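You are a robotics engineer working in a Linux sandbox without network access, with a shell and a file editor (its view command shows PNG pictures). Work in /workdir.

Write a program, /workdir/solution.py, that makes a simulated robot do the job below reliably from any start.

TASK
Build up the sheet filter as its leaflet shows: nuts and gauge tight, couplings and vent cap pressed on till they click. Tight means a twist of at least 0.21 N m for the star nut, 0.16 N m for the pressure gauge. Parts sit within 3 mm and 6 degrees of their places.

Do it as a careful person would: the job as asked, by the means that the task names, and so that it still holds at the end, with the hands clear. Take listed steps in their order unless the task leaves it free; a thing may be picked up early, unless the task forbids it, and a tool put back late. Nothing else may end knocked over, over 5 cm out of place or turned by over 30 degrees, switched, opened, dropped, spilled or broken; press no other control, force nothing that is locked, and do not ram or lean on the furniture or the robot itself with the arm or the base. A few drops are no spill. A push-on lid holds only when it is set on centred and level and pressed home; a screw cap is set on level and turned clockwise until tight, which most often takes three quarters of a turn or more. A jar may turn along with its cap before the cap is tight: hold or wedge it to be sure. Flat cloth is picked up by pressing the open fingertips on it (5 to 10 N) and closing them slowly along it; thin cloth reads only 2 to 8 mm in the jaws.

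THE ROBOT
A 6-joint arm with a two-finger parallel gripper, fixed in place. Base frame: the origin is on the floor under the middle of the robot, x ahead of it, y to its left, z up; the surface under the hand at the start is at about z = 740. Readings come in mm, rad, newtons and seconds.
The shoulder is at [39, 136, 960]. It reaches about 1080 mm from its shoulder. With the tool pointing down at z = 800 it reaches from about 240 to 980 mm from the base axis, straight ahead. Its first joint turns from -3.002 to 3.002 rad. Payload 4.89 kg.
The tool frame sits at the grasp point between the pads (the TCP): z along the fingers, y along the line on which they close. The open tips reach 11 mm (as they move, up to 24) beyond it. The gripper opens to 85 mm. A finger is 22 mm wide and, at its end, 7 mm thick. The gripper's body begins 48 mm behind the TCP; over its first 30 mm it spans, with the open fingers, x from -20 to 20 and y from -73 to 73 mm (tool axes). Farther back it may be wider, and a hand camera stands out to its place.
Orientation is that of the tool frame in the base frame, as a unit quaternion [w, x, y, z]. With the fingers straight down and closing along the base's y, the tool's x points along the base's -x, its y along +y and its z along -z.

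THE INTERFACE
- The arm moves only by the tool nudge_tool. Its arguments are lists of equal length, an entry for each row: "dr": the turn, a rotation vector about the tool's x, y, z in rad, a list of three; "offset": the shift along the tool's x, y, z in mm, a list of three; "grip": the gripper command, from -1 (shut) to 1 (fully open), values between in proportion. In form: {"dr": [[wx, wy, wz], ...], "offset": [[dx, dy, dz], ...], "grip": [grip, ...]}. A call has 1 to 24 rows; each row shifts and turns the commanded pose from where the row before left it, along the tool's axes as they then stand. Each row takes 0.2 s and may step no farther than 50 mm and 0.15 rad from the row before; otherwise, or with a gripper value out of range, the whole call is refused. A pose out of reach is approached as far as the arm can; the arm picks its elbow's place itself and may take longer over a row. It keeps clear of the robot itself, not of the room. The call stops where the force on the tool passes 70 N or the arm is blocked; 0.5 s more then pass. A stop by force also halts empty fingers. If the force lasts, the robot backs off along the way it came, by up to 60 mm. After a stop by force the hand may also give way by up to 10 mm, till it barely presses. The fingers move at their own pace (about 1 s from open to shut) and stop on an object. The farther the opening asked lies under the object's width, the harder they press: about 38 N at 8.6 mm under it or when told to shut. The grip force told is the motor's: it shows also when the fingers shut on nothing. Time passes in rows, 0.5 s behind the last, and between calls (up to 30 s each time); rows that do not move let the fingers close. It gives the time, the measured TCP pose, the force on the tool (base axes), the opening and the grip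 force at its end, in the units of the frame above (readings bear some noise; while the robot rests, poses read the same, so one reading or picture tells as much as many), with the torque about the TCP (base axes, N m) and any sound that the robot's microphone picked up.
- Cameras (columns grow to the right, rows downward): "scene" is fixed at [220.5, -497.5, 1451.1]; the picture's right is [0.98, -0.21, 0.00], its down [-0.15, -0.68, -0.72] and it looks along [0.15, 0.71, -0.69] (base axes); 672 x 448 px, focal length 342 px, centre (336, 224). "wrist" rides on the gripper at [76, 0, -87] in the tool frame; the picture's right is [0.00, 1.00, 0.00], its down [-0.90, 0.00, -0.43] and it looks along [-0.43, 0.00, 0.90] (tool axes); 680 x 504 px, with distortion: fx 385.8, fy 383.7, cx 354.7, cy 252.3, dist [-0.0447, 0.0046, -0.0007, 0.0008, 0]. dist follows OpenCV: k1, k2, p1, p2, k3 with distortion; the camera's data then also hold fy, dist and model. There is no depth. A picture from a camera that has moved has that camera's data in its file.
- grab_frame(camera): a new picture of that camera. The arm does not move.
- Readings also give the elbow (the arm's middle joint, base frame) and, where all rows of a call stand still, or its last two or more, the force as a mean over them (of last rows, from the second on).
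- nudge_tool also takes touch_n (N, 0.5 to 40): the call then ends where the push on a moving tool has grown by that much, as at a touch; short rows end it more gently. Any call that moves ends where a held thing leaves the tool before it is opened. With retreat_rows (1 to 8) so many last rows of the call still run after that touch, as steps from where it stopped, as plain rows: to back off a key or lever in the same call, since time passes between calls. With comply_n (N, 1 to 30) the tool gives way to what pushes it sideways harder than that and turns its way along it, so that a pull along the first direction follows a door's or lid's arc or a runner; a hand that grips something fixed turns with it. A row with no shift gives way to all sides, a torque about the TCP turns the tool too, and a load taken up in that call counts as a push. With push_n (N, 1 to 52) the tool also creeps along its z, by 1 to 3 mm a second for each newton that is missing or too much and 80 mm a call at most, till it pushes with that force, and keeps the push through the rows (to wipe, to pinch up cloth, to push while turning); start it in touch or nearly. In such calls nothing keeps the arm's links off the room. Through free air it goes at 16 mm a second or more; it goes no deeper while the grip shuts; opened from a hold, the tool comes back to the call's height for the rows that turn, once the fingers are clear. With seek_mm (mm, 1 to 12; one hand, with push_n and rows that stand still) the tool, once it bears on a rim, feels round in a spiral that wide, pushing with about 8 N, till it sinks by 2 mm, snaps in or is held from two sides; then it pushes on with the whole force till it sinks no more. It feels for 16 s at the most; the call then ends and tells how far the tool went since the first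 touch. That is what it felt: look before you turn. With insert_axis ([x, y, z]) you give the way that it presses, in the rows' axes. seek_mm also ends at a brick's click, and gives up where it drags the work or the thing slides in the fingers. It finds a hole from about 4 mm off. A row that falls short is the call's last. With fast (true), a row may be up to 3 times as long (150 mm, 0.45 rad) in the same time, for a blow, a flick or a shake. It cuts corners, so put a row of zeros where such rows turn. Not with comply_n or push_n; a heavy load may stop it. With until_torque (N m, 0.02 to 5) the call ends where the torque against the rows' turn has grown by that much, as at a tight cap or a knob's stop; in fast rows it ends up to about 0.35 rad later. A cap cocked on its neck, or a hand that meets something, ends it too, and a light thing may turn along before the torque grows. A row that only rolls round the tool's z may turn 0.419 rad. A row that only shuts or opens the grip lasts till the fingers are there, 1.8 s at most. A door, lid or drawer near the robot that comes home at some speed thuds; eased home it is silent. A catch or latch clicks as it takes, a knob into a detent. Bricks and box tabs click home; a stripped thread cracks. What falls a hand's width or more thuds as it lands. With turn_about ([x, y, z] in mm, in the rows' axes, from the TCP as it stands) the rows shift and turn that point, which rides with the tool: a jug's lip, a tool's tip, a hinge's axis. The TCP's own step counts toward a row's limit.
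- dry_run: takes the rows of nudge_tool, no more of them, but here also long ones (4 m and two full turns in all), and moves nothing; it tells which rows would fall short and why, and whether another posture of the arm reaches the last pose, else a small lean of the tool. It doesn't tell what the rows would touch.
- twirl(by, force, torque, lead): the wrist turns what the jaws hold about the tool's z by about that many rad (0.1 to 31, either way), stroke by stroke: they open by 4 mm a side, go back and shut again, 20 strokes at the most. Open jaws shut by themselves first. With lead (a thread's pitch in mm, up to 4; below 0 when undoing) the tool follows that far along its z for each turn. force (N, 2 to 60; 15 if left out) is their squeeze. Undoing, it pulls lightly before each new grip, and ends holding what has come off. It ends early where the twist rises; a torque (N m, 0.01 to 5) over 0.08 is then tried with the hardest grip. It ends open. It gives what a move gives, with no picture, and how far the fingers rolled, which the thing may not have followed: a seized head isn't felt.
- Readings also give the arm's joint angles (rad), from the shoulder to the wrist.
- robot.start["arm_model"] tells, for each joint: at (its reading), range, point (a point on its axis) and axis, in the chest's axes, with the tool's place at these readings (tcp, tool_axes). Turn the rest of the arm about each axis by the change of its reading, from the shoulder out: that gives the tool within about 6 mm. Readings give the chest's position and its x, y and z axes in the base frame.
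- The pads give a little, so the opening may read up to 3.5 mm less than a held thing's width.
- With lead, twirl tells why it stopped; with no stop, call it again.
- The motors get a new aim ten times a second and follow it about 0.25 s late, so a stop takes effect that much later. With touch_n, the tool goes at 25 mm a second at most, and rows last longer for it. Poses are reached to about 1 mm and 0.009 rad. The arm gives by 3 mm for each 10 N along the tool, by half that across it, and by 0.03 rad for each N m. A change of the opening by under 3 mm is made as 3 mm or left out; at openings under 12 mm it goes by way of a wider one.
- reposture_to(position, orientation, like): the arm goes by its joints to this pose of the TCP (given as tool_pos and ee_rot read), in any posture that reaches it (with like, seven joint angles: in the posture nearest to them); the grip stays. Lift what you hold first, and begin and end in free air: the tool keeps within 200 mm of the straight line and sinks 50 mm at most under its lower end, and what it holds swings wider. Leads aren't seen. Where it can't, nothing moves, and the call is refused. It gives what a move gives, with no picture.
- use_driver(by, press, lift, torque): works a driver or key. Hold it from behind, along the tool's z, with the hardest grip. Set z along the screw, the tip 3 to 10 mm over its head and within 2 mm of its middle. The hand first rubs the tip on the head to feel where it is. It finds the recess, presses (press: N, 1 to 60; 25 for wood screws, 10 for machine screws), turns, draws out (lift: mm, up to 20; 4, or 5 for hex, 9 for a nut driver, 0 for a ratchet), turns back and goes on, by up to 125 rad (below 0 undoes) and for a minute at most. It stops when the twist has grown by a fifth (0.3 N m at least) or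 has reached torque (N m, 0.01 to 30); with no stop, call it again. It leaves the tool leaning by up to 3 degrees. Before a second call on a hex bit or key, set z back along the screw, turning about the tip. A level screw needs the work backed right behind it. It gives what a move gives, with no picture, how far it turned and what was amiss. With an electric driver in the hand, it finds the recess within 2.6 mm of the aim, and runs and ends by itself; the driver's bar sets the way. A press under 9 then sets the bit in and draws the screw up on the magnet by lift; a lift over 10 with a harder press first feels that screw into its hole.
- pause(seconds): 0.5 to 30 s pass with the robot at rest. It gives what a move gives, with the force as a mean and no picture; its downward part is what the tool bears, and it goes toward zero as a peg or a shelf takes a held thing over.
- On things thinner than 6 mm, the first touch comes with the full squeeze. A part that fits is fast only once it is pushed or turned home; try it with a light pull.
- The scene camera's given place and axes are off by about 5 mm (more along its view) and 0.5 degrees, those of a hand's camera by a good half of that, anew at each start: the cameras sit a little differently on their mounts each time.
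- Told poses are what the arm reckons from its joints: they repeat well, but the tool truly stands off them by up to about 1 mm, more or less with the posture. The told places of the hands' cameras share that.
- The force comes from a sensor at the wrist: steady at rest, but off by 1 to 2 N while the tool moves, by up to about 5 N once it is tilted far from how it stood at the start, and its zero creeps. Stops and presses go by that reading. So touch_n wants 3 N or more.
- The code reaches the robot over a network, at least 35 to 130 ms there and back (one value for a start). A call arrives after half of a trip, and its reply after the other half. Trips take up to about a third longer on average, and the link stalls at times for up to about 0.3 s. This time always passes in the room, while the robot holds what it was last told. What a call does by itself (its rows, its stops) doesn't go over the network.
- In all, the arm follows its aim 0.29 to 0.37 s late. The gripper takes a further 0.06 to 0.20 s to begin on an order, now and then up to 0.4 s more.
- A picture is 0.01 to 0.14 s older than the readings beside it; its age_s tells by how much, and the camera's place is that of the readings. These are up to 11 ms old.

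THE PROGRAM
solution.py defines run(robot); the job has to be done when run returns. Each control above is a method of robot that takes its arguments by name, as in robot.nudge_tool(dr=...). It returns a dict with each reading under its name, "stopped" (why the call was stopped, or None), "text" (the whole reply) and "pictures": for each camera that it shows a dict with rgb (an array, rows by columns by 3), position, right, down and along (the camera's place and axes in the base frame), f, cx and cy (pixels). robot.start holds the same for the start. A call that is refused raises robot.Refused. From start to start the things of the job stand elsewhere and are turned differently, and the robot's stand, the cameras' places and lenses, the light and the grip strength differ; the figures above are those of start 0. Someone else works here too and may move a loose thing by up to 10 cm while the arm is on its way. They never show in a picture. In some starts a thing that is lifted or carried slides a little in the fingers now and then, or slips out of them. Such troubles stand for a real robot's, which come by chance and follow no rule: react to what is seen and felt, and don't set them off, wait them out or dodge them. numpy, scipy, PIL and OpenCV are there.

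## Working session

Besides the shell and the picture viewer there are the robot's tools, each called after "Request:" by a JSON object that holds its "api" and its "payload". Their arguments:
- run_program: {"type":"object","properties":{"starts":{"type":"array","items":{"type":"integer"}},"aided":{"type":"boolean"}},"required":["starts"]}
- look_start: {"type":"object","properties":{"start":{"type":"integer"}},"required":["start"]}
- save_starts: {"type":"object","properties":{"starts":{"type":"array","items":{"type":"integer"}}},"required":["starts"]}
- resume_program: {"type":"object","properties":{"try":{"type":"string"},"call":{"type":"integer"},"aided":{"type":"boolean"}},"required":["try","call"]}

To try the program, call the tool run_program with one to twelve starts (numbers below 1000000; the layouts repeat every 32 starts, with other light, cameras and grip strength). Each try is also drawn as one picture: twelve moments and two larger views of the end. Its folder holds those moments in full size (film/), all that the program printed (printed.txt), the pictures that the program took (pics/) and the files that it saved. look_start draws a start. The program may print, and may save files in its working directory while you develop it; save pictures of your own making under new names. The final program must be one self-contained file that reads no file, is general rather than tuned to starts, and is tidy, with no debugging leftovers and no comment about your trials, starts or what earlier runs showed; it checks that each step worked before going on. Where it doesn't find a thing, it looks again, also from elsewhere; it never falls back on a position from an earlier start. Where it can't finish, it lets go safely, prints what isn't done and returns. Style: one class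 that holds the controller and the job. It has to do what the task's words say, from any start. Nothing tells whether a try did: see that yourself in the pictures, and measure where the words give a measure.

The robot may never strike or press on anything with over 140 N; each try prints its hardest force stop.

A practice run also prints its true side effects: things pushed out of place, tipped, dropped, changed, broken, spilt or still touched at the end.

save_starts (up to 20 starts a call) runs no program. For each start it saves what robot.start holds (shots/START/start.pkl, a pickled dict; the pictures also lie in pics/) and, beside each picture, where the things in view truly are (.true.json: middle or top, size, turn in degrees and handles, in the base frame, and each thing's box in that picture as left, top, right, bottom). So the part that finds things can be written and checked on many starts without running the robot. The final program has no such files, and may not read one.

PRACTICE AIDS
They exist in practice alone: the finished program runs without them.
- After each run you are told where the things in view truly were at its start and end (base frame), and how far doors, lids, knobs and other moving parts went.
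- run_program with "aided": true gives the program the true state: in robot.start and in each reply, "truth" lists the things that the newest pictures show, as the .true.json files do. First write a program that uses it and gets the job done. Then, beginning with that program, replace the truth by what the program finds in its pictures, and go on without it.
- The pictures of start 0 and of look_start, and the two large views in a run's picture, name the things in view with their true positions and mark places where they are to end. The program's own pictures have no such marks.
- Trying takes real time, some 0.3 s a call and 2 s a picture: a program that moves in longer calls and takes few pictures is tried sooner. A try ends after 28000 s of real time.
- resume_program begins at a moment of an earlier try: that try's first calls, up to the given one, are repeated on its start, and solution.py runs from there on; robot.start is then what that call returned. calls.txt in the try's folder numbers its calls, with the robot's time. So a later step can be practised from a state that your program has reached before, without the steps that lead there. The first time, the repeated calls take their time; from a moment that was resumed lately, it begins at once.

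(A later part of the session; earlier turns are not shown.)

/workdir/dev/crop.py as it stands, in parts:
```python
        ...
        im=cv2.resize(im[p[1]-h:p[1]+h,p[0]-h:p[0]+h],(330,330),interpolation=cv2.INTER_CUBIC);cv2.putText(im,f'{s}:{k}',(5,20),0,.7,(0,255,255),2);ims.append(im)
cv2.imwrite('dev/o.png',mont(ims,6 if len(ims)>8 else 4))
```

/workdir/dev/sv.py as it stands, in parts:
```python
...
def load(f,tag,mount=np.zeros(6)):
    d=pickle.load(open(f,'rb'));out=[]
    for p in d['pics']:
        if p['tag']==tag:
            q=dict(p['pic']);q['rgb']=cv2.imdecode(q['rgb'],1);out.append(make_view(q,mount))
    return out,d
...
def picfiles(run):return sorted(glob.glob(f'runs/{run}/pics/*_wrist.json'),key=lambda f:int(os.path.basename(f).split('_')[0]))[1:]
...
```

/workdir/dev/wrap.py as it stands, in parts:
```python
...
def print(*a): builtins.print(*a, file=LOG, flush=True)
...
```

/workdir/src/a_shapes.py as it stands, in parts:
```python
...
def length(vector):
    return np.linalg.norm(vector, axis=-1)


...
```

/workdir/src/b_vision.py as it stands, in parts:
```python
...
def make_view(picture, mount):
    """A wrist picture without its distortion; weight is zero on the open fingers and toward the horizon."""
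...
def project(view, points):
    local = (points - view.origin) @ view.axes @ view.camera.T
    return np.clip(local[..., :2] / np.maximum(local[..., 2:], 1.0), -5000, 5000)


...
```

```bash
cd /workdir && export OMP_NUM_THREADS=1 OPENBLAS_NUM_THREADS=1 && sed -n '525,600p' runs/039_start81/calls.txt | awk '{printf "%s:%s:%s ", $1,$2,substr($4,1,5)}'; echo; ls runs/039_start81/pics | grep png | sort -n | awk -F_ '$1>520 && $1<680{printf "%s ",$1}'; echo; cat > dev/t.py <<'EOF'
from dev.cl import *
t=[];tgt=np.array([538,411,790.])
for f in picfiles('039_start81'):
    n=int(os.path.basename(f).split('_')[0])
    if n<560 or len(t)>=10: continue
    q=json.load(open(f));q['rgb']=cv2.imread(f[:-4]+'png')[...,::-1].copy();v=make_view(q,np.zeros(6))
    x,y=project(v,tgt);d=length(tgt-v.origin)
    if not(60<x<620 and 40<y<440) or d>400: continue
    k=250/(386*90/d)
    im=cv2.warpAffine(bgr(v),np.array([[k,0,125-k*x],[0,k,125-k*y]]),(250,250),flags=cv2.INTER_CUBIC);cv2.putText(im,str(n),(2,12),0,.45,(0,255,255),1);t.append(im)
t+=[t[0]*0]*(10-len(t))
cv2.imwrite('dev/o.png',np.vstack([np.hstack(t[:5]),np.hstack(t[5:])]))
EOF
python -m dev.t
```

```text
525:1425.1:nudge 526:1426.4:nudge 527:1427.4:nudge 528:1428.7:nudge 529:1431.8:nudge 530:1431.8:grab_ 531:1433.9:nudge 532:1434.0:grab_ 533:1438.7:nudge 534:1439.8:nudge 535:1441.4:nudge 536:1443.8:nudge 537:1446.4:nudge 538:1446.4:grab_ 539:1447.9:nudge 540:1449.5:nudge 541:1455.8:nudge 542:1456.9:nudge 543:1457.9:nudge 544:1458.8:nudge 545:1460.6:nudge 546:1462.4:nudge 547:1464.4:nudge 548:1466.5:nudge 549:1468.4:nudge 550:1470.4:nudge 551:1471.5:nudge 552:1472.8:nudge 553:1473.8:nudge 554:1478.0:nudge 555:1478.0:grab_ 556:1480.1:nudge 557:1480.1:grab_ 558:1483.2:nudge 559:1483.3:grab_ 560:1485.5:nudge 561:1485.6:grab_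 562:1488.7:nudge 563:1488.8:grab_ 564:1491.2:nudge 565:1491.3:grab_ 566:1498.3:nudge 567:1498.4:grab_ 568:1500.8:nudge 569:1500.9:grab_ 570:1505.7:nudge 571:1505.8:grab_ 572:1508.0:nudge 573:1508.2:grab_ 574:1512.9:nudge 575:1513.0:grab_ 576:1515.4:nudge 577:1515.5:grab_ 578:1521.5:nudge 579:1521.5:grab_ 580:1525.2:nudge 581:1525.2:grab_ 582:1527.7:nudge 583:1527.7:grab_ 584:1531.3:nudge 585:1531.3:grab_ 586:1534.9:nudge 587:1535.0:grab_ 588:1537.3:nudge 589:1537.3:grab_ 590:1540.8:nudge 591:1540.8:grab_ 592:1544.3:nudge 593:1544.4:grab_ 594:1547.9:nudge 595:1547.9:grab_ 596:1550.4:nudge 597:1550.5:grab_ 598:1553.9:nudge 599:1554.0:grab_ 600:1557.5:nudge 
523 535 537 549 551 558 570 572 584 586 592 610 612 614 616 618 620 622 624 626 628 630 632 634 637 639 641 643 645 647 649 651 653 655 657 659 661 663 665 667 669 671 673 675 677 679 
```

View /workdir/dev/o.png

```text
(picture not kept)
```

```bash
cd /workdir && python - <<'EOF'
import glob,re
for f in sorted(glob.glob('runs/03[037]_start*/log.txt')+glob.glob('runs/029_start*/log.txt')):
    L=open(f).read().split('\n');out=[]
    for i,l in enumerate(L):
        m=re.match(r'  feel_top\((.* coupling|vent cap)\).*-> (\S+)',l)
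        if m:
            pr=[]
            for k in L[i+1:i+6]:
                p=re.search(r"push_n': (\d+)\} p=\[(.*?)\] F=\[(.*?)\]",k)
                if not p: break
                F=list(map(float,p.group(3).split()));pr.append(p.group(1)+('*' if 'snap' in k else '')+'(%.0f)'%((F[0]**2+F[1]**2)**.5))
            out.append(f"{m.group(1)[0]} {float(m.group(2)):.1f} {' '.join(pr)}")
    print(f[5:-8],' | '.join(out))
EOF
```

```text
029_start11 v 0.8 28*(5) | b 4.8 28*(4) | r 5.4 28(3) 40*(9)
029_start12 
029_start14 
029_start20 
029_start3 
029_start30 
029_start7 v -4.0 28*(4) | b 4.5 28(3) 40(3) 52(5) 52(5)
029_start8 
030_start1 
030_start10 v 0.0 28*(8)
030_start13 
030_start15 
030_start17 
030_start18 
030_start25 v 0.5 28*(6)
030_start4 
030_start9 v 0.0 28*(3) | b 4.9 28(2) 40*(7) | r 6.9 28(3) 40*(6)
033_start46 v -0.4 28(8) | b 7.7 28(4) 40(3) 52*(9) | r 4.8 28*(3)
033_start48 v 0.1 28*(3) | b 3.4 28*(4) | r 4.6 28(2) 40*(8)
033_start51 v 0.1 28*(6) | b 4.9 28*(3) | r 3.9 28*(6)
033_start53 v -0.2 28*(5) | b 4.3 28(1) 40*(1) | r 3.9 28*(2)
033_start55 v -0.3 28*(3) | b 3.8 28*(3) | r 4.4 28(2) 40*(9)
033_start56 v 0.0 28*(6) | b 5.7 28(1) 40*(5) | r 3.9 28*(3)
033_start59 v 0.2 28*(8) | b 5.6 28(2) 40*(5) | r 6.8 28(2) 40*(7)
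033_start60 v 0.0 28*(6) | b 3.2 28*(4) | r 3.8 28*(5)
033_start63 v -0.2 28*(6) | b 6.9 28(2) 40*(7) | r 4.2 28(2) 40*(6)
037_start61 v 0.1 28*(6) | b 4.9 28(1) 40*(8) | r 6.8 28(2) 40*(6)
037_start65 v 1.1 28*(3) | b 6.6 28(0) 40*(2) | r 5.1 28*(3)
037_start67 v -0.3 28*(7) | b 6.8 28(3) 40*(7) | r 7.0 28(2) 40*(7)
037_start68 v 0.5 28*(6) | b 5.2 28(1) 40*(7) | r 5.5 28(2) 40*(7)
037_start73 v 0.0 28*(4) | b 7.7 28(1) 40(3) 52*(8) | r 5.1 28(1) 40(2) 52*(7)
037_start74 v 0.9 28*(7) | b 5.2 28*(5) | r 8.4 28(1) 40*(6)
037_start76 v -0.2 28*(4) | b 5.4 28(2) 40*(6) | r 3.9 28(3) 40*(7)
037_start77 v 0.3 28*(4) | b 3.8 28*(3) | r 5.6 28(2) 40*(6)
037_start93 v 0.9 28*(9) | b 5.6 28(4) 40*(8) | r 4.1 28*(4)
```

```bash
cd /workdir; cat src/d_job.py
```

```text
# ---------------------------------------------------------------- the job

# x, y, seat: where the part's foot ends in the filter's frame; post: the top of what it goes over; yaw: the
# direction of the tool's x there; finish: how it is made fast.
Step = namedtuple("Step", "kind x y seat post yaw finish")
STACK = [("sheet", 38), ("blue plate", 42), ("sheet", 54), ("red plate", 58), ("sheet", 70), ("blue plate", 74),
         ("sheet", 86), ("cover", 90)]
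STEPS = [Step(kind, 0, 0, seat, 128, 0, "lay") for kind, seat in STACK] + [
    Step("collar", 52, 0, 104, 128, 0, "lay"), Step("collar", -52, 0, 104, 128, 0, "lay"),
    Step("nut", 52, 0, 113, 128, 0, "twirl"), Step("nut", -52, 0, 113, 128, 0, "twirl"),
    Step("gauge", 0, -74, 30, 39.5, np.pi / 2, "screw"), Step("vent cap", 0, 0, 104, 115, 0, "press"),
    Step("blue coupling", 60, -74, 30, 44, np.pi / 2, "press"),
    Step("red coupling", -60, -74, 30, 44, np.pi / 2, "press")]
NUT_TWIST, GAUGE_TWIST, THREAD_PITCH, PRESSES = 0.32, 0.24, 1.25, (28, 40, 52, 52)
SURVEY_HEIGHT, TRIES = 1075.0, 14
WIGGLES = [(0, 0), (1, 0), (-1, 0), (0, 1), (0, -1), (1, 1), (-1, -1), (1, -1), (-1, 1)]
# width: the part's between the jaws; depth: how far it lies within the pads; pitch: the fingers' angle to the part's
# axis; square: the part can be mounted from this grasp.
Grasp = namedtuple("Grasp", "place axes opening width depth pitch square")


class FilterBuilder:
    """Finds the filter and its parts with the wrist camera and puts them together. A step that goes wrong raises
    RuntimeError and is begun again from a new look."""

    def __init__(self, robot):
        self.robot, self.state, self.troubles = robot, robot.start, (RuntimeError, robot.Refused)
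        self.aim, self.aim_axes = self.pose()
        self.opening = 85.0
        self.mount = np.zeros(6)
        self.base = self.leaflet = self.held = None
        self.loose, self.fitted, self.rails = [], [], []
        self.zone, self.clicked = None, False
        self.setbacks, self.fumbles, self.misses, self.reserve = 0, 0, [], LINK_RESERVE
        self.chance = np.random.default_rng(0)

    # ------------------------------------------------------------ moving

    def pose(self):
        w, x, y, z = self.state["ee_rot"]
        return np.array(self.state["tool_pos"], float), Rotation.from_quat([x, y, z, w]).as_matrix()

    def follow(self, poses, step=40.0, **options):
        """Leads the tool through the poses, keeping track of its aim; tells whether it got to the last one."""
        rows, (place, axes) = [], (self.aim, self.aim_axes)
        for goal, goal_axes in poses:
            twist = rotvec(axes.T @ goal_axes)
            count = int(max(length(goal - place) / step, length(twist) / 0.145)) + 1
            shares = np.arange(1, count + 1) / count
            rows += [(place + (goal - place) * share, axes @ turn(twist * share)) for share in shares]
            place, axes = goal, goal_axes
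        for first in range(0, len(rows), 24):
            turns, shifts, start = [], [], self.aim
            for place, axes in rows[first:first + 24]:
                turns.append(rotvec(self.aim_axes.T @ axes).tolist())
                shifts.append((self.aim_axes.T @ (place - self.aim)).tolist())
                self.aim, self.aim_axes = place, axes
            grip = [float(np.clip(self.opening / 42.5 - 1, -1, 1))] * len(turns)
            self.state = self.robot.nudge_tool(dr=turns, offset=shifts, grip=grip, **options)
            self.clicked |= "heard: snap" in self.state["text"]
            arrived = self.track_aim(start, options)
            self.check_hold()
            if not arrived:
                return False
        return True

    def track_aim(self, start, options):
        """Brings the aim in line with the measured pose after a call; tells whether the call ran to its end."""
        place, axes = self.pose()
        way = self.aim - start
        if self.state["stopped"] and "touch_n" in options and length(way) > 0.01:
            self.aim = start + way * ((place - start) @ way) / (way @ way)
        miss, twist = place - self.aim, rotvec(self.aim_axes.T @ axes)
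        if length(miss) > 4 or length(twist) > 0.04 or "push_n" in options:
            self.aim, self.aim_axes = place, axes
            return False
        if not options and length(self.state["contact_force"]) < 3:
            self.aim = self.aim + miss * (1 if length(miss) > 1.5 else 0.2)
            self.aim_axes = self.aim_axes @ turn(twist * (1 if length(twist) > 0.012 else 0.2))
        return not self.state["stopped"]

    def check_hold(self):
        if self.held and (self.state["gripper_force"] < 3 or "left the tool" in (self.state["stopped"] or "")):
            kind = self.held.kind
            self.let_go(fallen=True)
            raise RuntimeError(f"the {kind} slipped out of the fingers")

    def slide(self, place, axes=None, **options):
        return self.follow([(place, self.aim_axes if axes is None else axes)], **options)

    def set_jaws(self, opening):
        self.opening = opening
        self.slide(self.aim)

    def travel(self, place, axes, opening=None):
        """Goes to a pose round or over what is in the way, setting the jaws once they are clear; a load is kept low."""
        opening = self.opening if opening is None else opening
        margin, stride = (14, 22) if self.held else (28, 30)
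        load = points_of(self.held) if self.held else ()
        start, end = np.array(posture_of(self.aim, self.aim_axes)), np.array(posture_of(place, axes))
        way, low = place - self.aim, min(self.aim[2], place[2])
        boxes, routes = self.obstacles() + self.fence(22), []
        for bend in (0, 0.2, -0.2, 0.45, -0.45):
            count = int(max(length(way[:2]) * (1 + abs(bend)) / stride, np.abs(end - start)[3:].max() / 0.13)) + 1
            share = np.linspace(0, 1, count + 1)[:, None]
            places = self.aim + way * share + np.cross(UP, way) * bend * np.sin(np.pi * share)
            if self.held:
                places[1:-1, 2] = low
            turns = axes_of(Posture(*(start + (end - start) * share).T))
            for _ in range(3):
                lift = lift_needed(*robot_balls(places, turns, opening, load), boxes, margin)
                places[:, 2] += np.maximum(lift, 0)
            apart = np.abs(np.subtract.outer(*[np.arange(count + 1)] * 2))
            places[:, 2] = np.max(places[:, 2] - 35 * np.maximum(apart - 1, 0), 1)
            posture = posture_of(places, turns)
            too_far = np.maximum(posture.distance - np.sqrt(np.maximum(STRETCH ** 2 - posture.height ** 2, 0)), 0)
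            places -= too_far[:, None] * heading(posture.azimuth)
            effort = np.sum(places[:, 2] - low + 40 + 20 * too_far + 1e3 * ~clear_of_body(posture))
            routes.append((effort, list(zip(places, turns))))
        route = min(routes, key=lambda route: route[0])[1]
        if opening != self.opening and route[0][0][2] > self.aim[2] + 1:
            self.follow(route[:1])
        self.opening = opening
        self.follow(route + [(place, axes)], step=1.6 * stride)
        if self.state["stopped"] or length(self.aim - place) > 4 or length(rotvec(self.aim_axes.T @ axes)) > 0.04:
            raise RuntimeError("the arm did not get where it was sent: " + (self.state["stopped"] or "out of reach"))

    # ------------------------------------------------------------ what stands on the table

    def obstacles(self, without=None):
        boxes = list(self.rails)
        if self.base:
            boxes += [box(self.base, *size) for size in BASE_BLOCKS]
        if self.leaflet:
            boxes += [box(self.leaflet, *size) for size in LEAFLET_BLOCKS]
        for part in self.loose + self.fitted:
            if part is not without:
                boxes += part_boxes(part)
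        return boxes

    def fence(self, litter=0):
        """Blocks for whatever stands to the left and right of the job's own things, or lies unseen among them."""
        if self.zone is None:
            return []
        sides = [box(self.base, edge + side * 540, 0, 1000, 2000, 75) for edge, side in zip(self.zone[:, 0], (-1, 1))]
        sides += [box(self.leaflet, side * 1030, 170, 1000, 260, 266) for side in (-1, 1)]
        return sides + [box(self.base, 0, 0, 2000, 2000, litter)] * (litter > 0)

    def goal(self, step):
        return Part(step.kind, self.base.place + self.base.axes @ [step.x, step.y, step.seat], self.base.axes, 1)

    def mounting_axes(self, step):
        options = hand_axes(bearing(self.base.axes[:, 0]) + step.yaw + np.array([0, np.pi]))
        return options[np.abs(posture_of(self.goal(step).place, options).roll).argmin()]

    def forget(self, part):
        self.loose = [other for other in self.loose if other is not part]

    def let_go(self, fallen=False):
        """Notes that the held part is no longer held, and where it should be now."""
        place, axes = self.pose()
        part = self.held._replace(place=place + axes @ self.held.place, axes=axes @ self.held.axes, score=np.inf)
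        if fallen:
            part = part._replace(place=np.array([*part.place[:2], TABLE]))
        self.loose.append(part if SHAPES[part.kind].profile or part.axes[2, 2] > 0.5 else levelled(part))
        self.held = None
        return part

    # ------------------------------------------------------------ looking

    def snap(self):
        return make_view(self.robot.grab_frame(camera="wrist")["pictures"]["wrist"], self.mount)

    def overlook(self, target):
        """A view of a place from above everything on the table, in a list that is empty if the arm cannot go there."""
        azimuth, distance = bearing(target - PIVOT), length((target - PIVOT)[:2]) - 15
        near = np.clip(distance, 450, 810)
        place = np.array([*(PIVOT + near * heading(azimuth))[:2], SURVEY_HEIGHT])
        axes = hand_axes(azimuth + np.pi, np.arctan2(near - distance, SURVEY_HEIGHT - TABLE))
        if not within_reach(place, axes):
            return []
        try:
            self.travel(place, axes, 85)
        except RuntimeError as trouble:
            print(f"A view is left out: {trouble}")
            return []
        return [self.snap()]

    def survey(self):
        """Overlapping views of the table round the filter, on arcs about the arm that lie otherwise each time."""
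        views, azimuth = [], bearing(self.base.place - PIVOT)
        further, aside = self.chance.random(2) if self.leaflet else (0.5, 0.5)
        for arc, distance in enumerate(np.arange(200, 1000, 140) + 140 * further):
            swing = (np.arange(-5, 5) + (aside + arc / 2) % 1) * min(330 / distance, 0.8)
            for target in PIVOT + distance * heading(azimuth + swing[::(-1) ** arc]):
                x, y, _ = (target - self.base.place) @ self.base.axes
                if -620 < x < 520 and -440 < y < 350 and abs(bearing(target - PIVOT) - azimuth) < 2:
                    views += self.overlook(target)
        return views

    def look_at(self, target, distance, prefer, side=UP):
        """Two views of a place from a side, with the tool as near to the preferred axes as is free."""
        axes = hand_axes(*np.radians(list(product(range(0, 360, 10), range(-35, 56, 5)))).T)
        cost = length(rotvec(prefer.T @ axes)) + 6 * (1 + axes[..., 2] @ side)
        boxes = self.obstacles()
        offsets = np.array([[15, y, distance] for y in (0.2 * distance + 25, -0.2 * distance - 25)])
        for offset in offsets:
            places = target - axes @ offset
            sight = places[:, None] + np.linspace(CAMERA, offset, 20)[:-2] @ np.swapaxes(axes, 1, 2)
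            cost += 100 * ~within_reach(places, axes) + 2 * (lift_needed(sight, 0, boxes, 6) > 0)
            cost += np.maximum(lift_needed(*robot_balls(places, axes, 85), boxes, 12), 0)
        if cost.min() >= 100:
            return []
        views, best = [], axes[cost.argmin()]
        for offset in offsets:
            self.travel(target - best @ offset, best, 85)
            views.append(self.snap())
        return views

    def slants(self):
        """Four sides from which to look past the stack, the manifold's first and a little otherwise each time."""
        sides = np.radians([-90, 90, 0, 180]) + self.chance.uniform(-0.5, 0.5, 4)
        return (heading(sides) + UP) @ self.base.axes.T / np.sqrt(2)

    def find_filter(self):
        found = find_base(make_view(self.state["pictures"]["wrist"], self.mount))
        self.slide(np.array([*self.aim[:2], max(self.aim[2], SURVEY_HEIGHT)]))
        azimuth = bearing(self.aim - PIVOT)
        for distance, aside in product((690, 480, 900), (0, 0.4, 0.8, -0.4, -0.8, 1.2, -1.2)):
            for view in [] if found else self.overlook(PIVOT + distance * heading(azimuth + aside)):
                found = find_base(view)
        if not found:
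            raise RuntimeError("the filter is nowhere to be seen")
        self.base = Part("base", np.array([*found.place[:2], TABLE]), found.axes, found.hits)

    def calibrate(self, far_views):
        """Measures the filter's place and how the camera sits on its mount together, from views all round."""
        last = self.mounting_axes(STEPS[0])
        middle = self.base.place + self.base.axes @ [0, -30, 0]
        turns = [turn(UP * k * np.pi / 2) @ last for k in range(4)]
        views = []
        for k, axes in enumerate(sorted(turns, key=lambda axes: posture_of(middle, axes).roll)):
            place = middle + axes @ [(-10, 60, -215), (-10, -60, -250), (-10, -60, -215), (-10, 60, -250)][k]
            if within_reach(place, axes):
                self.travel(place, axes)
                views.append(self.snap())
        self.travel(self.base.place + last @ [0, 0, -185], last)
        views.append(self.snap())
        fit, spread = self.base, [6, 6, 0, 0, 0, 0.03, 0.3, 3, 3, 6, 0.005, 0.005, 0.005]
        for outline, spans, far in ((BASE_EDGES, (12, 8, 5, 3, 2), []), (BASE_MARKS, (2.5, 1.5, 1), far_views)):
            seen = [remount(view, self.mount) for view in views + best_views(far, middle + 50 * UP, 70)]
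            fit = fit_outline(seen, outline, fit.place, fit.axes, spread, spans)
            self.mount = self.mount + fit.mount
        if fit.hits < 0.6:
            self.mount = np.zeros(6)
            raise RuntimeError("the filter could not be measured")
        self.base = Part("base", fit.place, fit.axes, fit.hits)

    def doubt(self, part):
        """The score that a part needs to be believed: more where the jaws found nothing, or beside the job's things."""
        middle = middle_of(part)
        beside = lift_needed(middle[None], 0, self.fence(), 0) > 0
        return 0.26 + 0.05 * beside + 0.03 * sum(length(middle - place) < 12 for place in self.misses)

    def detect(self, views, wanted, top, without=None):
        """Parts up to a height that the views show and the map does not, no more of a kind than wanted lists."""
< truncated lines 270-444 >
...      self.slide(grasp.place - 20 * along, step=5)
        if not self.slide(grasp.place, step=5, touch_n=6):
            missing = length(self.aim - grasp.place)
            self.slide(self.aim - (1.5 if missing < 3.5 else 30) * along)
            if missing >= 3.5:
                raise RuntimeError(f"the fingers met something on their way to the {part.kind}")
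        if grasp.depth < 4.5 and not self.slide(self.aim - 9 * UP, step=3, touch_n=3.5):
            self.slide(self.aim + (tip_reach(grasp.width) - tip_reach(grasp.opening) - 0.5) * UP)
        self.set_jaws(max(grasp.width - shape.squeeze, 0))
        if self.state["gripper_force"] < 5 or abs(self.state["gripper_width"] - grasp.width) > 4.5:
            raise RuntimeError(f"the jaws did not close on the {part.kind}")
        self.held = in_hand(part, *self.pose())
        self.held.place[1] -= middle_of(self.held)[1]
        self.forget(part)

    def release(self, width):
        self.set_jaws(width + 9)
        self.slide(self.aim - 35 * self.aim_axes[:, 2])

    def set_down(self, place, axes):
        self.travel(place + 15 * UP, axes)
        self.slide(place - 8 * UP, step=3, touch_n=3.5)
        self.slide(self.aim + 0.7 * UP)
        self.release(SHAPES[self.let_go().kind].width)

    def shoves(self, part, pull, boxes):
        """Tool poses from which the shut fingertips can move a part by pull, either from behind it or pressed on its
        top: (cost, place, axes, run-up) of the best."""
        shape, way = SHAPES[part.kind], pull / length(pull)
        points = points_of(part)
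        middle = points.mean(0)
        if shape.profile:
            backs = [middle + way * ((points - middle) @ way).min()]
            tops = [[*middle_of(part)[:2], points[:, 2].max()]]
        else:
            edges = np.array([(65, 0), (-65, 0), *product((-45, 0, 45), (-26, 26))]) @ part.axes[:, :2].T
            outward = np.array([(1, 0), (-1, 0)] + [(0, -1), (0, 1)] * 3) @ part.axes[:, :2].T
            backs = (middle + edges)[(heading(bearing(outward)) @ way < -0.7) & (abs(outward[:, 2]) < 0.8)]
            top = part.axes[:, 1] * 26 * np.sign(part.axes[2, 1]) if is_on_edge(part) else (
                part.axes[:, 2] * shape.height / 2 * np.sign(part.axes[2, 2]))
            tops = [middle + top + x * part.axes[:, 0] for x in (-45, -22, 22, 45)]
        yaw, tilt = np.radians(list(product(range(0, 360, 15), range(-50, 51, 10)))).T
        axes = hand_axes(yaw + bearing(way), tilt)
        tips = 11 * np.sign(tilt)[:, None] * axes[..., 0] - tip_reach(0) * axes[..., 2]
        options = [(np.inf, None, None, 0)]
        for point, run_up in [*product(backs, (14, 21, 30)), *product(np.array(tops), (0,))]:
            places = (np.array([*point[:2], TABLE]) if run_up else point) - run_up * way + tips
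            free = within_reach(places, axes) & within_reach(places + 30 * UP, axes) & within_reach(places + pull, axes)
            if not free.any():
                continue
            places, turns = places[free], axes[free]
            balls = [robot_balls(places + share * (pull + run_up * way), turns, 0, (), self.reserve)
                     for share in (0, 0.3, 0.6, 1)]
            lift = np.max([lift_needed(*stage, boxes, 1) for stage in balls], 0)
            if run_up:
                lift = np.maximum(lift, lift_needed(*balls[0], part_boxes(part), 1))
            room = points[length((points - point)[:, :2]) < 18, 2].max() - TABLE - 2.4 if run_up else 1.5
            cost = ((25 * abs(tilt) + 12 * abs(np.sin(2 * yaw)))[free] + 0.3 * abs(np.cross(way, point - middle)[2])
                    + (0.5 * run_up + lift if run_up else 60) + 5 * self.whims(len(lift)))
            k = np.argmin(cost + 1e3 * (lift > room))
            if lift[k] <= room:
                options.append((cost[k], places[k] + max(lift[k], 0) * UP, turns[k], run_up))
        return min(options, key=lambda option: option[0])

    def shove(self, part):
        """Moves a part that the jaws cannot take toward free room, or tips it over if it stands on its edge."""
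        boxes, points = self.obstacles(part), points_of(part)
        ways = heading(np.radians(np.arange(0, 360, 15))) @ self.base.axes.T
        shifts = np.arange(5, 151, 5)[:, None, None] * ways
        moving = points[points[:, 2] > part.place[2]] if is_on_edge(part) else points
        hindered = np.maximum.accumulate(hindrance(moving, shifts, boxes + self.fence()))
        pulls, hindered = shifts[8::7].reshape(-1, 3), hindered[8::7].ravel()
        room = np.min([gap_to(part.place + pulls, block) - 0.6 * (block[-1] - TABLE) for block in boxes], 0)
        cost = (np.maximum(length((part.place + pulls - PIVOT)[:, :2]), 830) - np.minimum(room, 50)
                + 0.1 * length(pulls) + 40 * np.clip(hindered - 1.5, 0, 8) + 15 * self.whims(len(pulls))
                + is_on_edge(part) * (2 * length(pulls) + 130 * abs(pulls @ part.axes[:, 0]) / length(pulls)))
        least, best = np.inf, None
        for k in np.argsort(cost)[:45]:
            if cost[k] + 15 < least:
                effort, *move = self.shoves(part, pulls[k], boxes)
                if cost[k] + effort < least:
                    least, best = cost[k] + effort, (pulls[k], *move)
        if best is None:
            self.reserve = max(self.reserve - 3, 0)  # next time, the arm may pass nearer to what is in its way
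            raise RuntimeError(f"the {part.kind} is out of the hand's reach")
        pull, place, axes, run_up = best
        self.travel(place + 20 * UP, axes, 0)
        if not self.slide(place - (0 if run_up else 6) * UP, step=3, touch_n=4) and run_up:
            self.slide(self.aim + UP)
        if run_up:
            self.slide(self.aim + pull * (1 + (run_up - 8) / length(pull)), step=5, touch_n=15)
        else:
            self.slide(self.aim + pull, step=6, push_n=8, insert_axis=(-self.aim_axes[2]).tolist())
        self.slide(self.aim - 3 * pull / length(pull) + 25 * UP)
        self.forget(part)
        self.loose.append(part._replace(place=part.place + 0.7 * pull, score=np.inf))

    def fetch(self, kind):
        """Ends with a part of the kind held square, after bringing it nearer or standing it up if need be."""
        for _ in range(6):
            part = self.locate(kind)
            plans = (self.plan(part, moves, part) for moves in range(3))
            grasp, rest = next(filter(None, plans), (None, None))
            if grasp is None or self.fumbles > 1:
                self.setbacks, self.fumbles = self.setbacks + 1, 0
                self.shove(part)
                continue
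            self.fumbles, self.misses = self.fumbles + 1, self.misses + [middle_of(part)]
            self.take(part, grasp)
            self.fumbles, self.misses, self.reserve = 0, [], LINK_RESERVE
            if rest is None:
                return
            self.set_down(*rest)
        raise RuntimeError(f"the {kind} could not be stood up within reach")

    def measure_hold(self):
        """Looks at the held part and notes how it sits in the fingers."""
        shape, view, (place, axes) = SHAPES[self.held.kind], self.snap(), self.pose()
        spread = [1, 0.7, 1.5, 0, 0, 0.1, 1] if shape.profile else [5, 1, 4, 0.02, 0.1, 0.03, 0.3]
        foot, square = place + axes @ self.held.place, axes @ np.diag([1, -1, -1])
        slid = axes[:, 2 if shape.profile else 0]
        fits = [fit_outline([view], top_face(shape), foot + shift * slid, square, spread, (3, 2, 1.2, 0.8))
                for shift in (0, -5, 5)]
        fit = fits[np.argmax([fit.hits for fit in fits] + np.array([0.1, 0, 0]))]
        if fit.hits < 0.55:
            raise RuntimeError(f"the {self.held.kind} does not sit square in the fingers")
        self.held = in_hand(self.held._replace(place=fit.place, axes=fit.axes), place, axes)

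    # ------------------------------------------------------------ fitting a part

    def foot_height(self):
        place, axes = self.pose()
        return (place + axes @ self.held.place)[2] - TABLE

    def put_on(self, step):
        """Leads the held part down over its post till it bears, and lets go of it there."""
        shape, goal, axes = SHAPES[step.kind], self.goal(step), self.mounting_axes(step)

        def tool_at(height):
            return goal.place + (height - step.seat) * UP - axes @ self.held.place

        self.travel(tool_at(step.post + 16), axes)
        self.measure_hold()
        if not shape.profile:
            axes = axes @ np.diag([1, -1, -1]) @ self.held.axes.T
        self.slide(tool_at(step.post + 7), axes, step=4)
        self.clicked = False
        for aside in WIGGLES[:1] if shape.profile else WIGGLES:
            aside = 0.9 * goal.axes[:, :2] @ aside
            if aside.any():
                self.follow([(self.aim + 2.5 * UP, axes), (tool_at(self.foot_height() + 2.5) + aside, axes)])
            self.slide(tool_at(step.seat - 4) + aside, step=5, touch_n=6)
            if self.foot_height() < step.seat + 6:
                break
        if shape.profile:
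            self.follow([(self.aim, axes)] * 3, push_n=9, seek_mm=4)
        if self.foot_height() > (step.seat + 6 if step.finish == "lay" else step.post - 2.5):
            raise RuntimeError(f"the {step.kind} did not go over its post")
        self.let_go()

    def feel_top(self, step):
        """Sets the shut fingertips on the part; tells how much too high its top stands."""
        top = self.goal(step).place + (SHAPES[step.kind].height + tip_reach(0)) * UP
        self.travel(top + 22 * UP, self.mounting_axes(step), 0)
        self.slide(top - 5 * UP, step=4, touch_n=4)
        return self.pose()[0][2] - top[2]

    def twirl_nut(self):
        for _ in range(5):
            self.state = self.robot.twirl(by=14, lead=THREAD_PITCH, torque=NUT_TWIST)
            self.aim, self.aim_axes = self.pose()
            if "rose to the torque" in self.state["text"]:
                return
        raise RuntimeError("the nut does not get tight")

    def screw_gauge(self, step):
        """Turns the gauge in short strokes, which keep the fingers clear of the stack, till the twist is reached."""
        shape, middle = SHAPES[step.kind], self.mounting_axes(step)
        place = np.array([*self.goal(step).place[:2], self.aim[2] + 1.5])
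        for _ in range(36):
            self.set_jaws(shape.width + 8)
            self.slide(place, turn(0.5 * UP) @ middle)
            unloaded = self.state["wrist_torque"][2]
            self.set_jaws(shape.width - shape.squeeze)
            angle, twist = 0.5, 0.0
            while angle > -0.45 and twist < GAUGE_TWIST:
                angle = max(angle - (0.34 if twist < 0.05 else 0.08), -0.5)
                self.slide(place, turn(angle * UP) @ middle)
                twist = self.state["wrist_torque"][2] - unloaded
            if twist >= GAUGE_TWIST:
                return
        raise RuntimeError("the gauge does not get tight")

    def make_fast(self, step):
        """Screws or presses the part home, and checks that it is."""
        if step.finish == "twirl":
            self.twirl_nut()
        if step.finish == "screw":
            self.screw_gauge(step)
        self.release(SHAPES[step.kind].width)
        if step.finish == "lay":
            return
        proud = self.feel_top(step)
        for force in PRESSES if step.finish == "press" and -4 < proud < 9 else ():
            self.follow([(self.aim, self.aim_axes)] * 6, push_n=force)
            if self.clicked:
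                break
        self.slide(self.aim + 45 * UP)
        if not (self.clicked if step.finish == "press" else abs(proud) < 2.5):
            raise RuntimeError(f"the {step.kind} is not home")

    def is_laid(self, step):
        """Whether a flat part or collar that got away has come to lie in its place."""
        shape, goal = SHAPES[step.kind], self.goal(step)
        views = self.look_at(middle_of(goal), 150, self.mounting_axes(step))
        fit = fit_outline(views, top_face(shape, holes=False), goal.place, goal.axes, [1, 1, 3, 0, 0, 0.01, 0.2],
                          (2.5, 1.5, 1))
        return fit.hits > 0.7 and length(fit.place - goal.place) < 1.8

    def unhand(self):
        """Opens the jaws where they are, after lowering what they hold till it bears."""
        if self.held:
            self.slide(np.array([*self.aim[:2], TABLE + 15]), step=5, touch_n=4)
            self.let_go()
        self.release(min(self.state["gripper_width"], 76))

    def recover(self):
        """Frees the hand: what it holds is set down on a free place of the table, if there is one."""
        if self.held:
            pitch = np.arctan2(self.held.axes[0, 2], -self.held.axes[2, 2])
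            grasp = Grasp(self.aim, self.aim_axes, self.opening, self.opening, 0, pitch, False)
            for tilt in (0, np.pi / 2, -np.pi / 2):
                rests = self.rests(self.held, grasp, tilt)
                if rests:
                    self.set_down(*rests[0])
                    return
        self.unhand()

    def do_step(self, step):
        for attempt in range(TRIES):
            self.setbacks = attempt
            try:
                if attempt:
                    near_goal = length((self.aim - self.goal(step).place)[:2]) < 40
                    self.recover()
                    if step.finish == "lay" and near_goal and self.is_laid(step):
                        break
                self.fetch(step.kind)
                self.put_on(step)
                self.make_fast(step)
                break
            except self.troubles as trouble:
                print(f"{step.kind}: {trouble}")
        else:
            raise RuntimeError(f"the {step.kind} could not be fitted")
        self.loose = [part for part in self.loose if part.kind != step.kind or part.score < np.inf]
        self.fitted.append(self.goal(step))

    def get_bearings(self):
        for _ in range(3):
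            try:
                self.find_filter()
                views = self.survey()
                self.leaflet = find_leaflet(views, self.base)
                self.calibrate(views)
                return self.take_stock([remount(view, self.mount) for view in views], 40)
            except self.troubles as trouble:
                print(f"Looking round: {trouble}")
        raise RuntimeError("the filter and its parts could not be made out")

    def build(self):
        try:
            self.get_bearings()
            for step in STEPS:
                self.do_step(step)
            print("The filter is built up.")
        except self.troubles as trouble:
            print(f"Stopped: {trouble}. Not fitted: " + ", ".join(step.kind for step in STEPS[len(self.fitted):]))
            for free_hand in (self.recover, self.unhand):
                with suppress(*self.troubles):
                    free_hand()
        self.slide(np.array([*self.aim[:2], max(self.aim[2], TABLE + 260)]))
        self.set_jaws(85)


def run(robot):
    FilterBuilder(robot).build()
```

```bash
cd /workdir; cat src/c_arm.py; cat mk.sh; ls; ls dev
```

```text
# ---------------------------------------------------------------- the arm and what is in its way

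PIVOT, MAST = np.array([60.0, 0.0, 960.0]), np.array([-95.0, -172.0, 960.0])
UPPER_ARM, FOREARM, SIDE_STEP, WRIST_LINK, HAND = 425.0, 392.0, 134.0, 100.0, 242.0
STRETCH, ROLL_LIMIT, LINK_RESERVE, CAMERA = 813.0, 2.97, 12.0, np.array([76.0, 0.0, -87.0])
Posture = namedtuple("Posture", "azimuth distance height pitch lean roll")


def hand_axes(yaw, tilt=0.0):
    """Tool axes with x toward yaw and the fingers down, then tilted about the closing line to point toward yaw."""
    ahead, tilt = heading(np.asarray(yaw + 0.0 * tilt)), np.asarray(tilt + 0.0 * yaw)[..., None]
    x, z = ahead * np.cos(tilt) + UP * np.sin(tilt), ahead * np.sin(tilt) - UP * np.cos(tilt)
    return np.stack([x, np.cross(z, x), z], -1)


def tip_reach(opening):
    return np.sqrt(57.1 ** 2 - (opening / 2 - 4.9) ** 2) - 32.0


def posture_of(place, axes):
    """The arm's azimuth, the wrist's distance and height from the shoulder, and the hand's pitch, lean and roll."""
    x, z = axes[..., 0], axes[..., 2]
    wrist = place - HAND * z - PIVOT
    azimuth = bearing(wrist) - np.arcsin(np.minimum(SIDE_STEP / length(wrist[..., :2]), 1))
    ahead = heading(azimuth)
    pitch = np.arctan2(np.vecdot(z, ahead), -z[..., 2])
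    link = -ahead * np.cos(pitch)[..., None] - UP * np.sin(pitch)[..., None]
    joint = wrist + WRIST_LINK * link
    return Posture(azimuth, np.vecdot(joint, ahead), joint[..., 2], pitch, np.arcsin(np.vecdot(z, np.cross(UP, ahead))),
                   np.arctan2(np.vecdot(np.cross(link, x), z), np.vecdot(link, x)))


def axes_of(posture):
    ahead = heading(posture.azimuth)
    pitch, lean, roll = (angle[..., None] for angle in posture[3:])
    link = -np.cos(pitch) * ahead - np.sin(pitch) * UP
    z = np.cos(lean) * (np.sin(pitch) * ahead - np.cos(pitch) * UP) + np.sin(lean) * np.cross(UP, ahead)
    x = np.cos(roll) * link + np.sin(roll) * np.cross(z, link)
    return np.stack([x, np.cross(z, x), z], -1)


def elbow_of(posture):
    """The elbow's distance and height from the shoulder."""
    span = np.hypot(posture.distance, posture.height)
    rise = np.arctan2(posture.height, posture.distance) + np.arccos(
        np.clip((UPPER_ARM ** 2 + span ** 2 - FOREARM ** 2) / (2 * UPPER_ARM * span), -1, 1))
    return UPPER_ARM * np.cos(rise), UPPER_ARM * np.sin(rise)


def clear_of_body(posture):
    """Whether the arm keeps off its own shoulder and off the mast on its stand."""
    ahead = heading(posture.azimuth)
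    along, aside = ahead @ (MAST - PIVOT), np.cross(UP, ahead) @ (MAST - PIVOT)
    gap = np.hypot(np.maximum(np.minimum(elbow_of(posture)[0], 0) - along, 0), aside - np.clip(aside, 0, 140))
    return (gap > 125) & (posture.distance > 150)


def within_reach(places, axes):
    posture = posture_of(places, axes)
    near = np.hypot(posture.distance, posture.height) < STRETCH
    return near & (abs(posture.roll) < ROLL_LIMIT) & clear_of_body(posture)


def hand_balls(opening):
    """The gripper and its camera as balls (x, y, z, radius) in the tool's frame."""
    half, tip = opening / 2, tip_reach(opening)
    finger = [(x, half + y, tip - z, 0) for x, y, z in product((-11, 0, 11), (0, 7.5), (0, 12, 24))]
    finger += [(x, y, z, radius) for x in (-8, 8) for y, z, radius in (
        (half + 7, tip - 28, 4), (half + 5, tip - 36, 6), (half + 14, tip - 38, 6), (half + 22, tip - 50, 9),
        (half + 16, tip - 62, 10), (half / 2 + 38, -62, 11), (half / 8 + 54, -78, 13), (0, -62, 13), (28, -66, 13))]
    body = [(0, 0, z, 40) for z in (-120, -155, -195)] + [(0, 0, -242, 48), (50, 0, -112, 14)]
    boxes = [(79, 8, -96, 18), (-46, 10, -95, 16)]
    return np.array(finger + boxes + [(x, -y, z, radius) for x, y, z, radius in finger + boxes] + body)


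def robot_balls(places, axes, opening, load=(), reserve=LINK_RESERVE):
    """The hand, the points of its load and the arm's links, thickened by a reserve, as balls for each of many poses."""
    hand = np.vstack([hand_balls(opening), *([*point, 0] for point in load)])
    posture = posture_of(places, axes)
    ahead = heading(posture.azimuth)
    left, (out, up) = np.cross(UP, ahead), elbow_of(posture)
    upper = out[:, None] * ahead + up[:, None] * UP
    elbow, wrist = PIVOT + upper, PIVOT + posture.distance[:, None] * ahead + posture.height[:, None] * UP
    links = [(wrist + side * left, radius) for side, radius in ((0, 62), (65, 56), (SIDE_STEP, 52))]
    links += [(elbow + side * left, 66) for side in (0, 70, 140)]
    links += [(elbow + (wrist - elbow) * share, 60) for share in np.linspace(0.12, 0.88, 8)]
    links += [(PIVOT + 138 * left + upper * share, 60) for share in np.linspace(0.5, 0.9, 5)]
    centres = np.concatenate([places[:, None] + hand[:, :3] @ np.swapaxes(axes, 1, 2),
                              np.stack([centre for centre, _ in links], 1)], 1)
    return centres, np.concatenate([hand[:, 3], [radius + reserve for _, radius in links]])


def box(frame, x, y, long, wide, top):
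    """An upright block on the table: its middle, the direction and half of its length, half its width, its top."""
    middle = frame.place + frame.axes @ [x, y, 0]
    return middle[:2], heading(bearing(frame.axes[:, 0]))[:2], long / 2, wide / 2, TABLE + top


def part_boxes(part):
    """Blocks that cover a part as it lies: a leaning one in slices."""
    shape = SHAPES[part.kind]
    points = hull(shape)
    along = part.axes[:, 2 if shape.profile and abs(part.axes[2, 2]) < 0.9 else 0]
    frame = Part(part.kind, part.place * [1, 1, 0] + TABLE * UP, turn(UP * bearing(along)), 0)
    slices = [points] if shape.profile else [points[abs(points[:, 0] - x) < 17] for x in np.linspace(-48.75, 48.75, 4)]
    if part.kind == "cover":
        slices.append(ring(0, 0, 25, 4, 4)[:, :3])
    boxes = []
    for piece in slices:
        local = (part.place + piece @ part.axes.T - frame.place) @ frame.axes
        low, high = local.min(0), local.max(0)
        boxes.append(box(frame, *(low + high)[:2] / 2, *(high - low)[:2], high[2]))
    return boxes


def beyond(points, block):
    """How far points lie past a block's ends and sides; below 0 between them."""
    middle, along, half_long, half_wide, _ = block
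    return abs((points[..., :2] - middle) @ np.array([along, [-along[1], along[0]]]).T) - [half_long, half_wide]


def gap_to(points, block):
    """The level distance of points from a block."""
    return length(np.maximum(beyond(points, block), 0))


def hindrance(points, shifts, boxes):
    """How much deeper than now the points would stand in any of the blocks after each shift."""
    def depth(points, block):
        return np.minimum(2 - beyond(points, block).max(-1), block[-1] - points[..., 2]).max(-1).clip(0)

    near = [block for block in boxes if gap_to(points, block).min() < length(shifts).max()]
    deeper = [depth(points + shifts[..., None, :], block) - depth(points, block) for block in near]
    return np.max(deeper + [np.zeros(shifts.shape[:-1])], 0)


def lift_needed(centres, radii, boxes, margin):
    """How far each set of balls has to rise to clear the table and the blocks by the margin; below 0 if it does."""
    radii = np.broadcast_to(radii + margin, centres.shape[:-1])
    sunk = radii - centres[..., 2]
    lift = TABLE + sunk
    for block in boxes:
        middle, _, half_long, half_wide, top = block
        near = (top + sunk > 0) & (abs(centres[..., 0] - middle[0]) < half_long + half_wide + radii)
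        gap, radius = gap_to(centres[near], block), radii[near]
        above = top + sunk[near] - radius + np.sqrt(np.maximum(radius ** 2 - gap ** 2, 0))
        lift[near] = np.maximum(lift[near], np.where(gap <= radius, above, -np.inf))
    return lift.max(-1)


def holds_of(part):
    """Where the jaws can close on a part, the usual place first: the middle and width there, the hand's roll about the
    part's x, how far the tips go past the middle, and the points of each side that the pads can meet."""
    shape = SHAPES[part.kind]
    if shape.profile:
        lows = [0] + [top for _, top in shape.profile]
        sides = [np.linspace(low, top, 12)[None, :, None] * UP for low, top in zip(lows, lows[1:])]
        usual = np.searchsorted(lows, shape.grip) - 1
        holds = [(shape.grip * UP, shape.width, 0, shape.bite, sides[usual])]
        if shape.spout:
            holds.append(((shape.height - 6) * UP, shape.spout, 0, shape.bite, sides[-1]))
        return holds
    sides = np.array(list(product(np.linspace(-60, 60, 31), (-26, 26), np.linspace(0, shape.height, 4))))
    sides, slope = np.array([sides[sides[:, 1] == y] for y in (-26, 26)]), np.arctan2(part.axes[2, 1], part.axes[2, 2])
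    rolls = [0] + [roll for roll in (-slope / 3, -slope / 1.5, -slope) if 0.05 < abs(roll) < 0.6]
    return [(shape.grip * UP, shape.width * np.cos(roll) + shape.height * abs(np.sin(roll)), roll,
             shape.bite + 26 * abs(np.sin(roll)), sides) for roll in rolls]


def tilts_for(held, moves):
    """The tilts at which a held part can be set down so as to stand upright after so many moves. An upturned flat
    part that is held near its end is stood on the other one, leaning so that it falls on its foot."""
    if moves < 2:
        return [0] * moves
    if SHAPES[held.kind].profile:
        return [np.pi / 2, -np.pi / 2]
    return [1.3, -1.3] if held.axes[2, 2] > 0 and middle_of(held)[2] > 40 else []


def grip_depth(sides, width, place, axes):
    """How deep the sides of a part lie within the pads, for tool poses in the part's frame."""
    local = (sides[:, None] - place[:, None]) @ axes
    return np.minimum(11 - abs(local[..., 0]), tip_reach(width) - local[..., 2]).max(2).min(0)
# mk.sh -> development build with tracing;  mk.sh inject -> with practice drops;  mk.sh final -> clean build
case "$1" in final) X="";; inject) X="dev/wrap.py dev/inject.py";; *) X="dev/wrap.py";; esac
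cat src/[a-z]_*.py $X > solution.py
python -c "import ast;ast.parse(open('solution.py').read())" && wc solution.py
dev
mk.sh
old
pics
runs
shots
solution.py
src
src_bak_029
src_bak_030
src_bak_033
src_bak_034
src_bak_039
start0
a.png
b.png
ba.py
c.png
cal.pkl
cal2.pkl
case.py
cl.py
col.py
core.py
crop.py
drops.py
e1.py
e_survey.py
ed.py
ef.py
ef.txt
ef0.txt
ef1.txt
ek.py
es.py
es0.txt
es1.txt
et.py
et.txt
et0.txt
et1.txt
et2.txt
etsum.py
ft.py
ft0.pkl
ft1.pkl
inject.py
lay.png
lay.py
layouts.pkl
lib0.py
lib1.py
m_scene0.png
m_scene1.png
m_scene2.png
m_scene3.png
m_wrist0.png
m_wrist1.png
m_wrist2.png
m_wrist3.png
mont.py
nf.py
o.png
pl.py
rect.py
rs.py
show.py
steep.pkl
sv.py
t.py
t2.py
t3.py
tab.py
tab2.py
tab3.py
tri.py
vis.py
vw.py
wrap.py
x1.py
```

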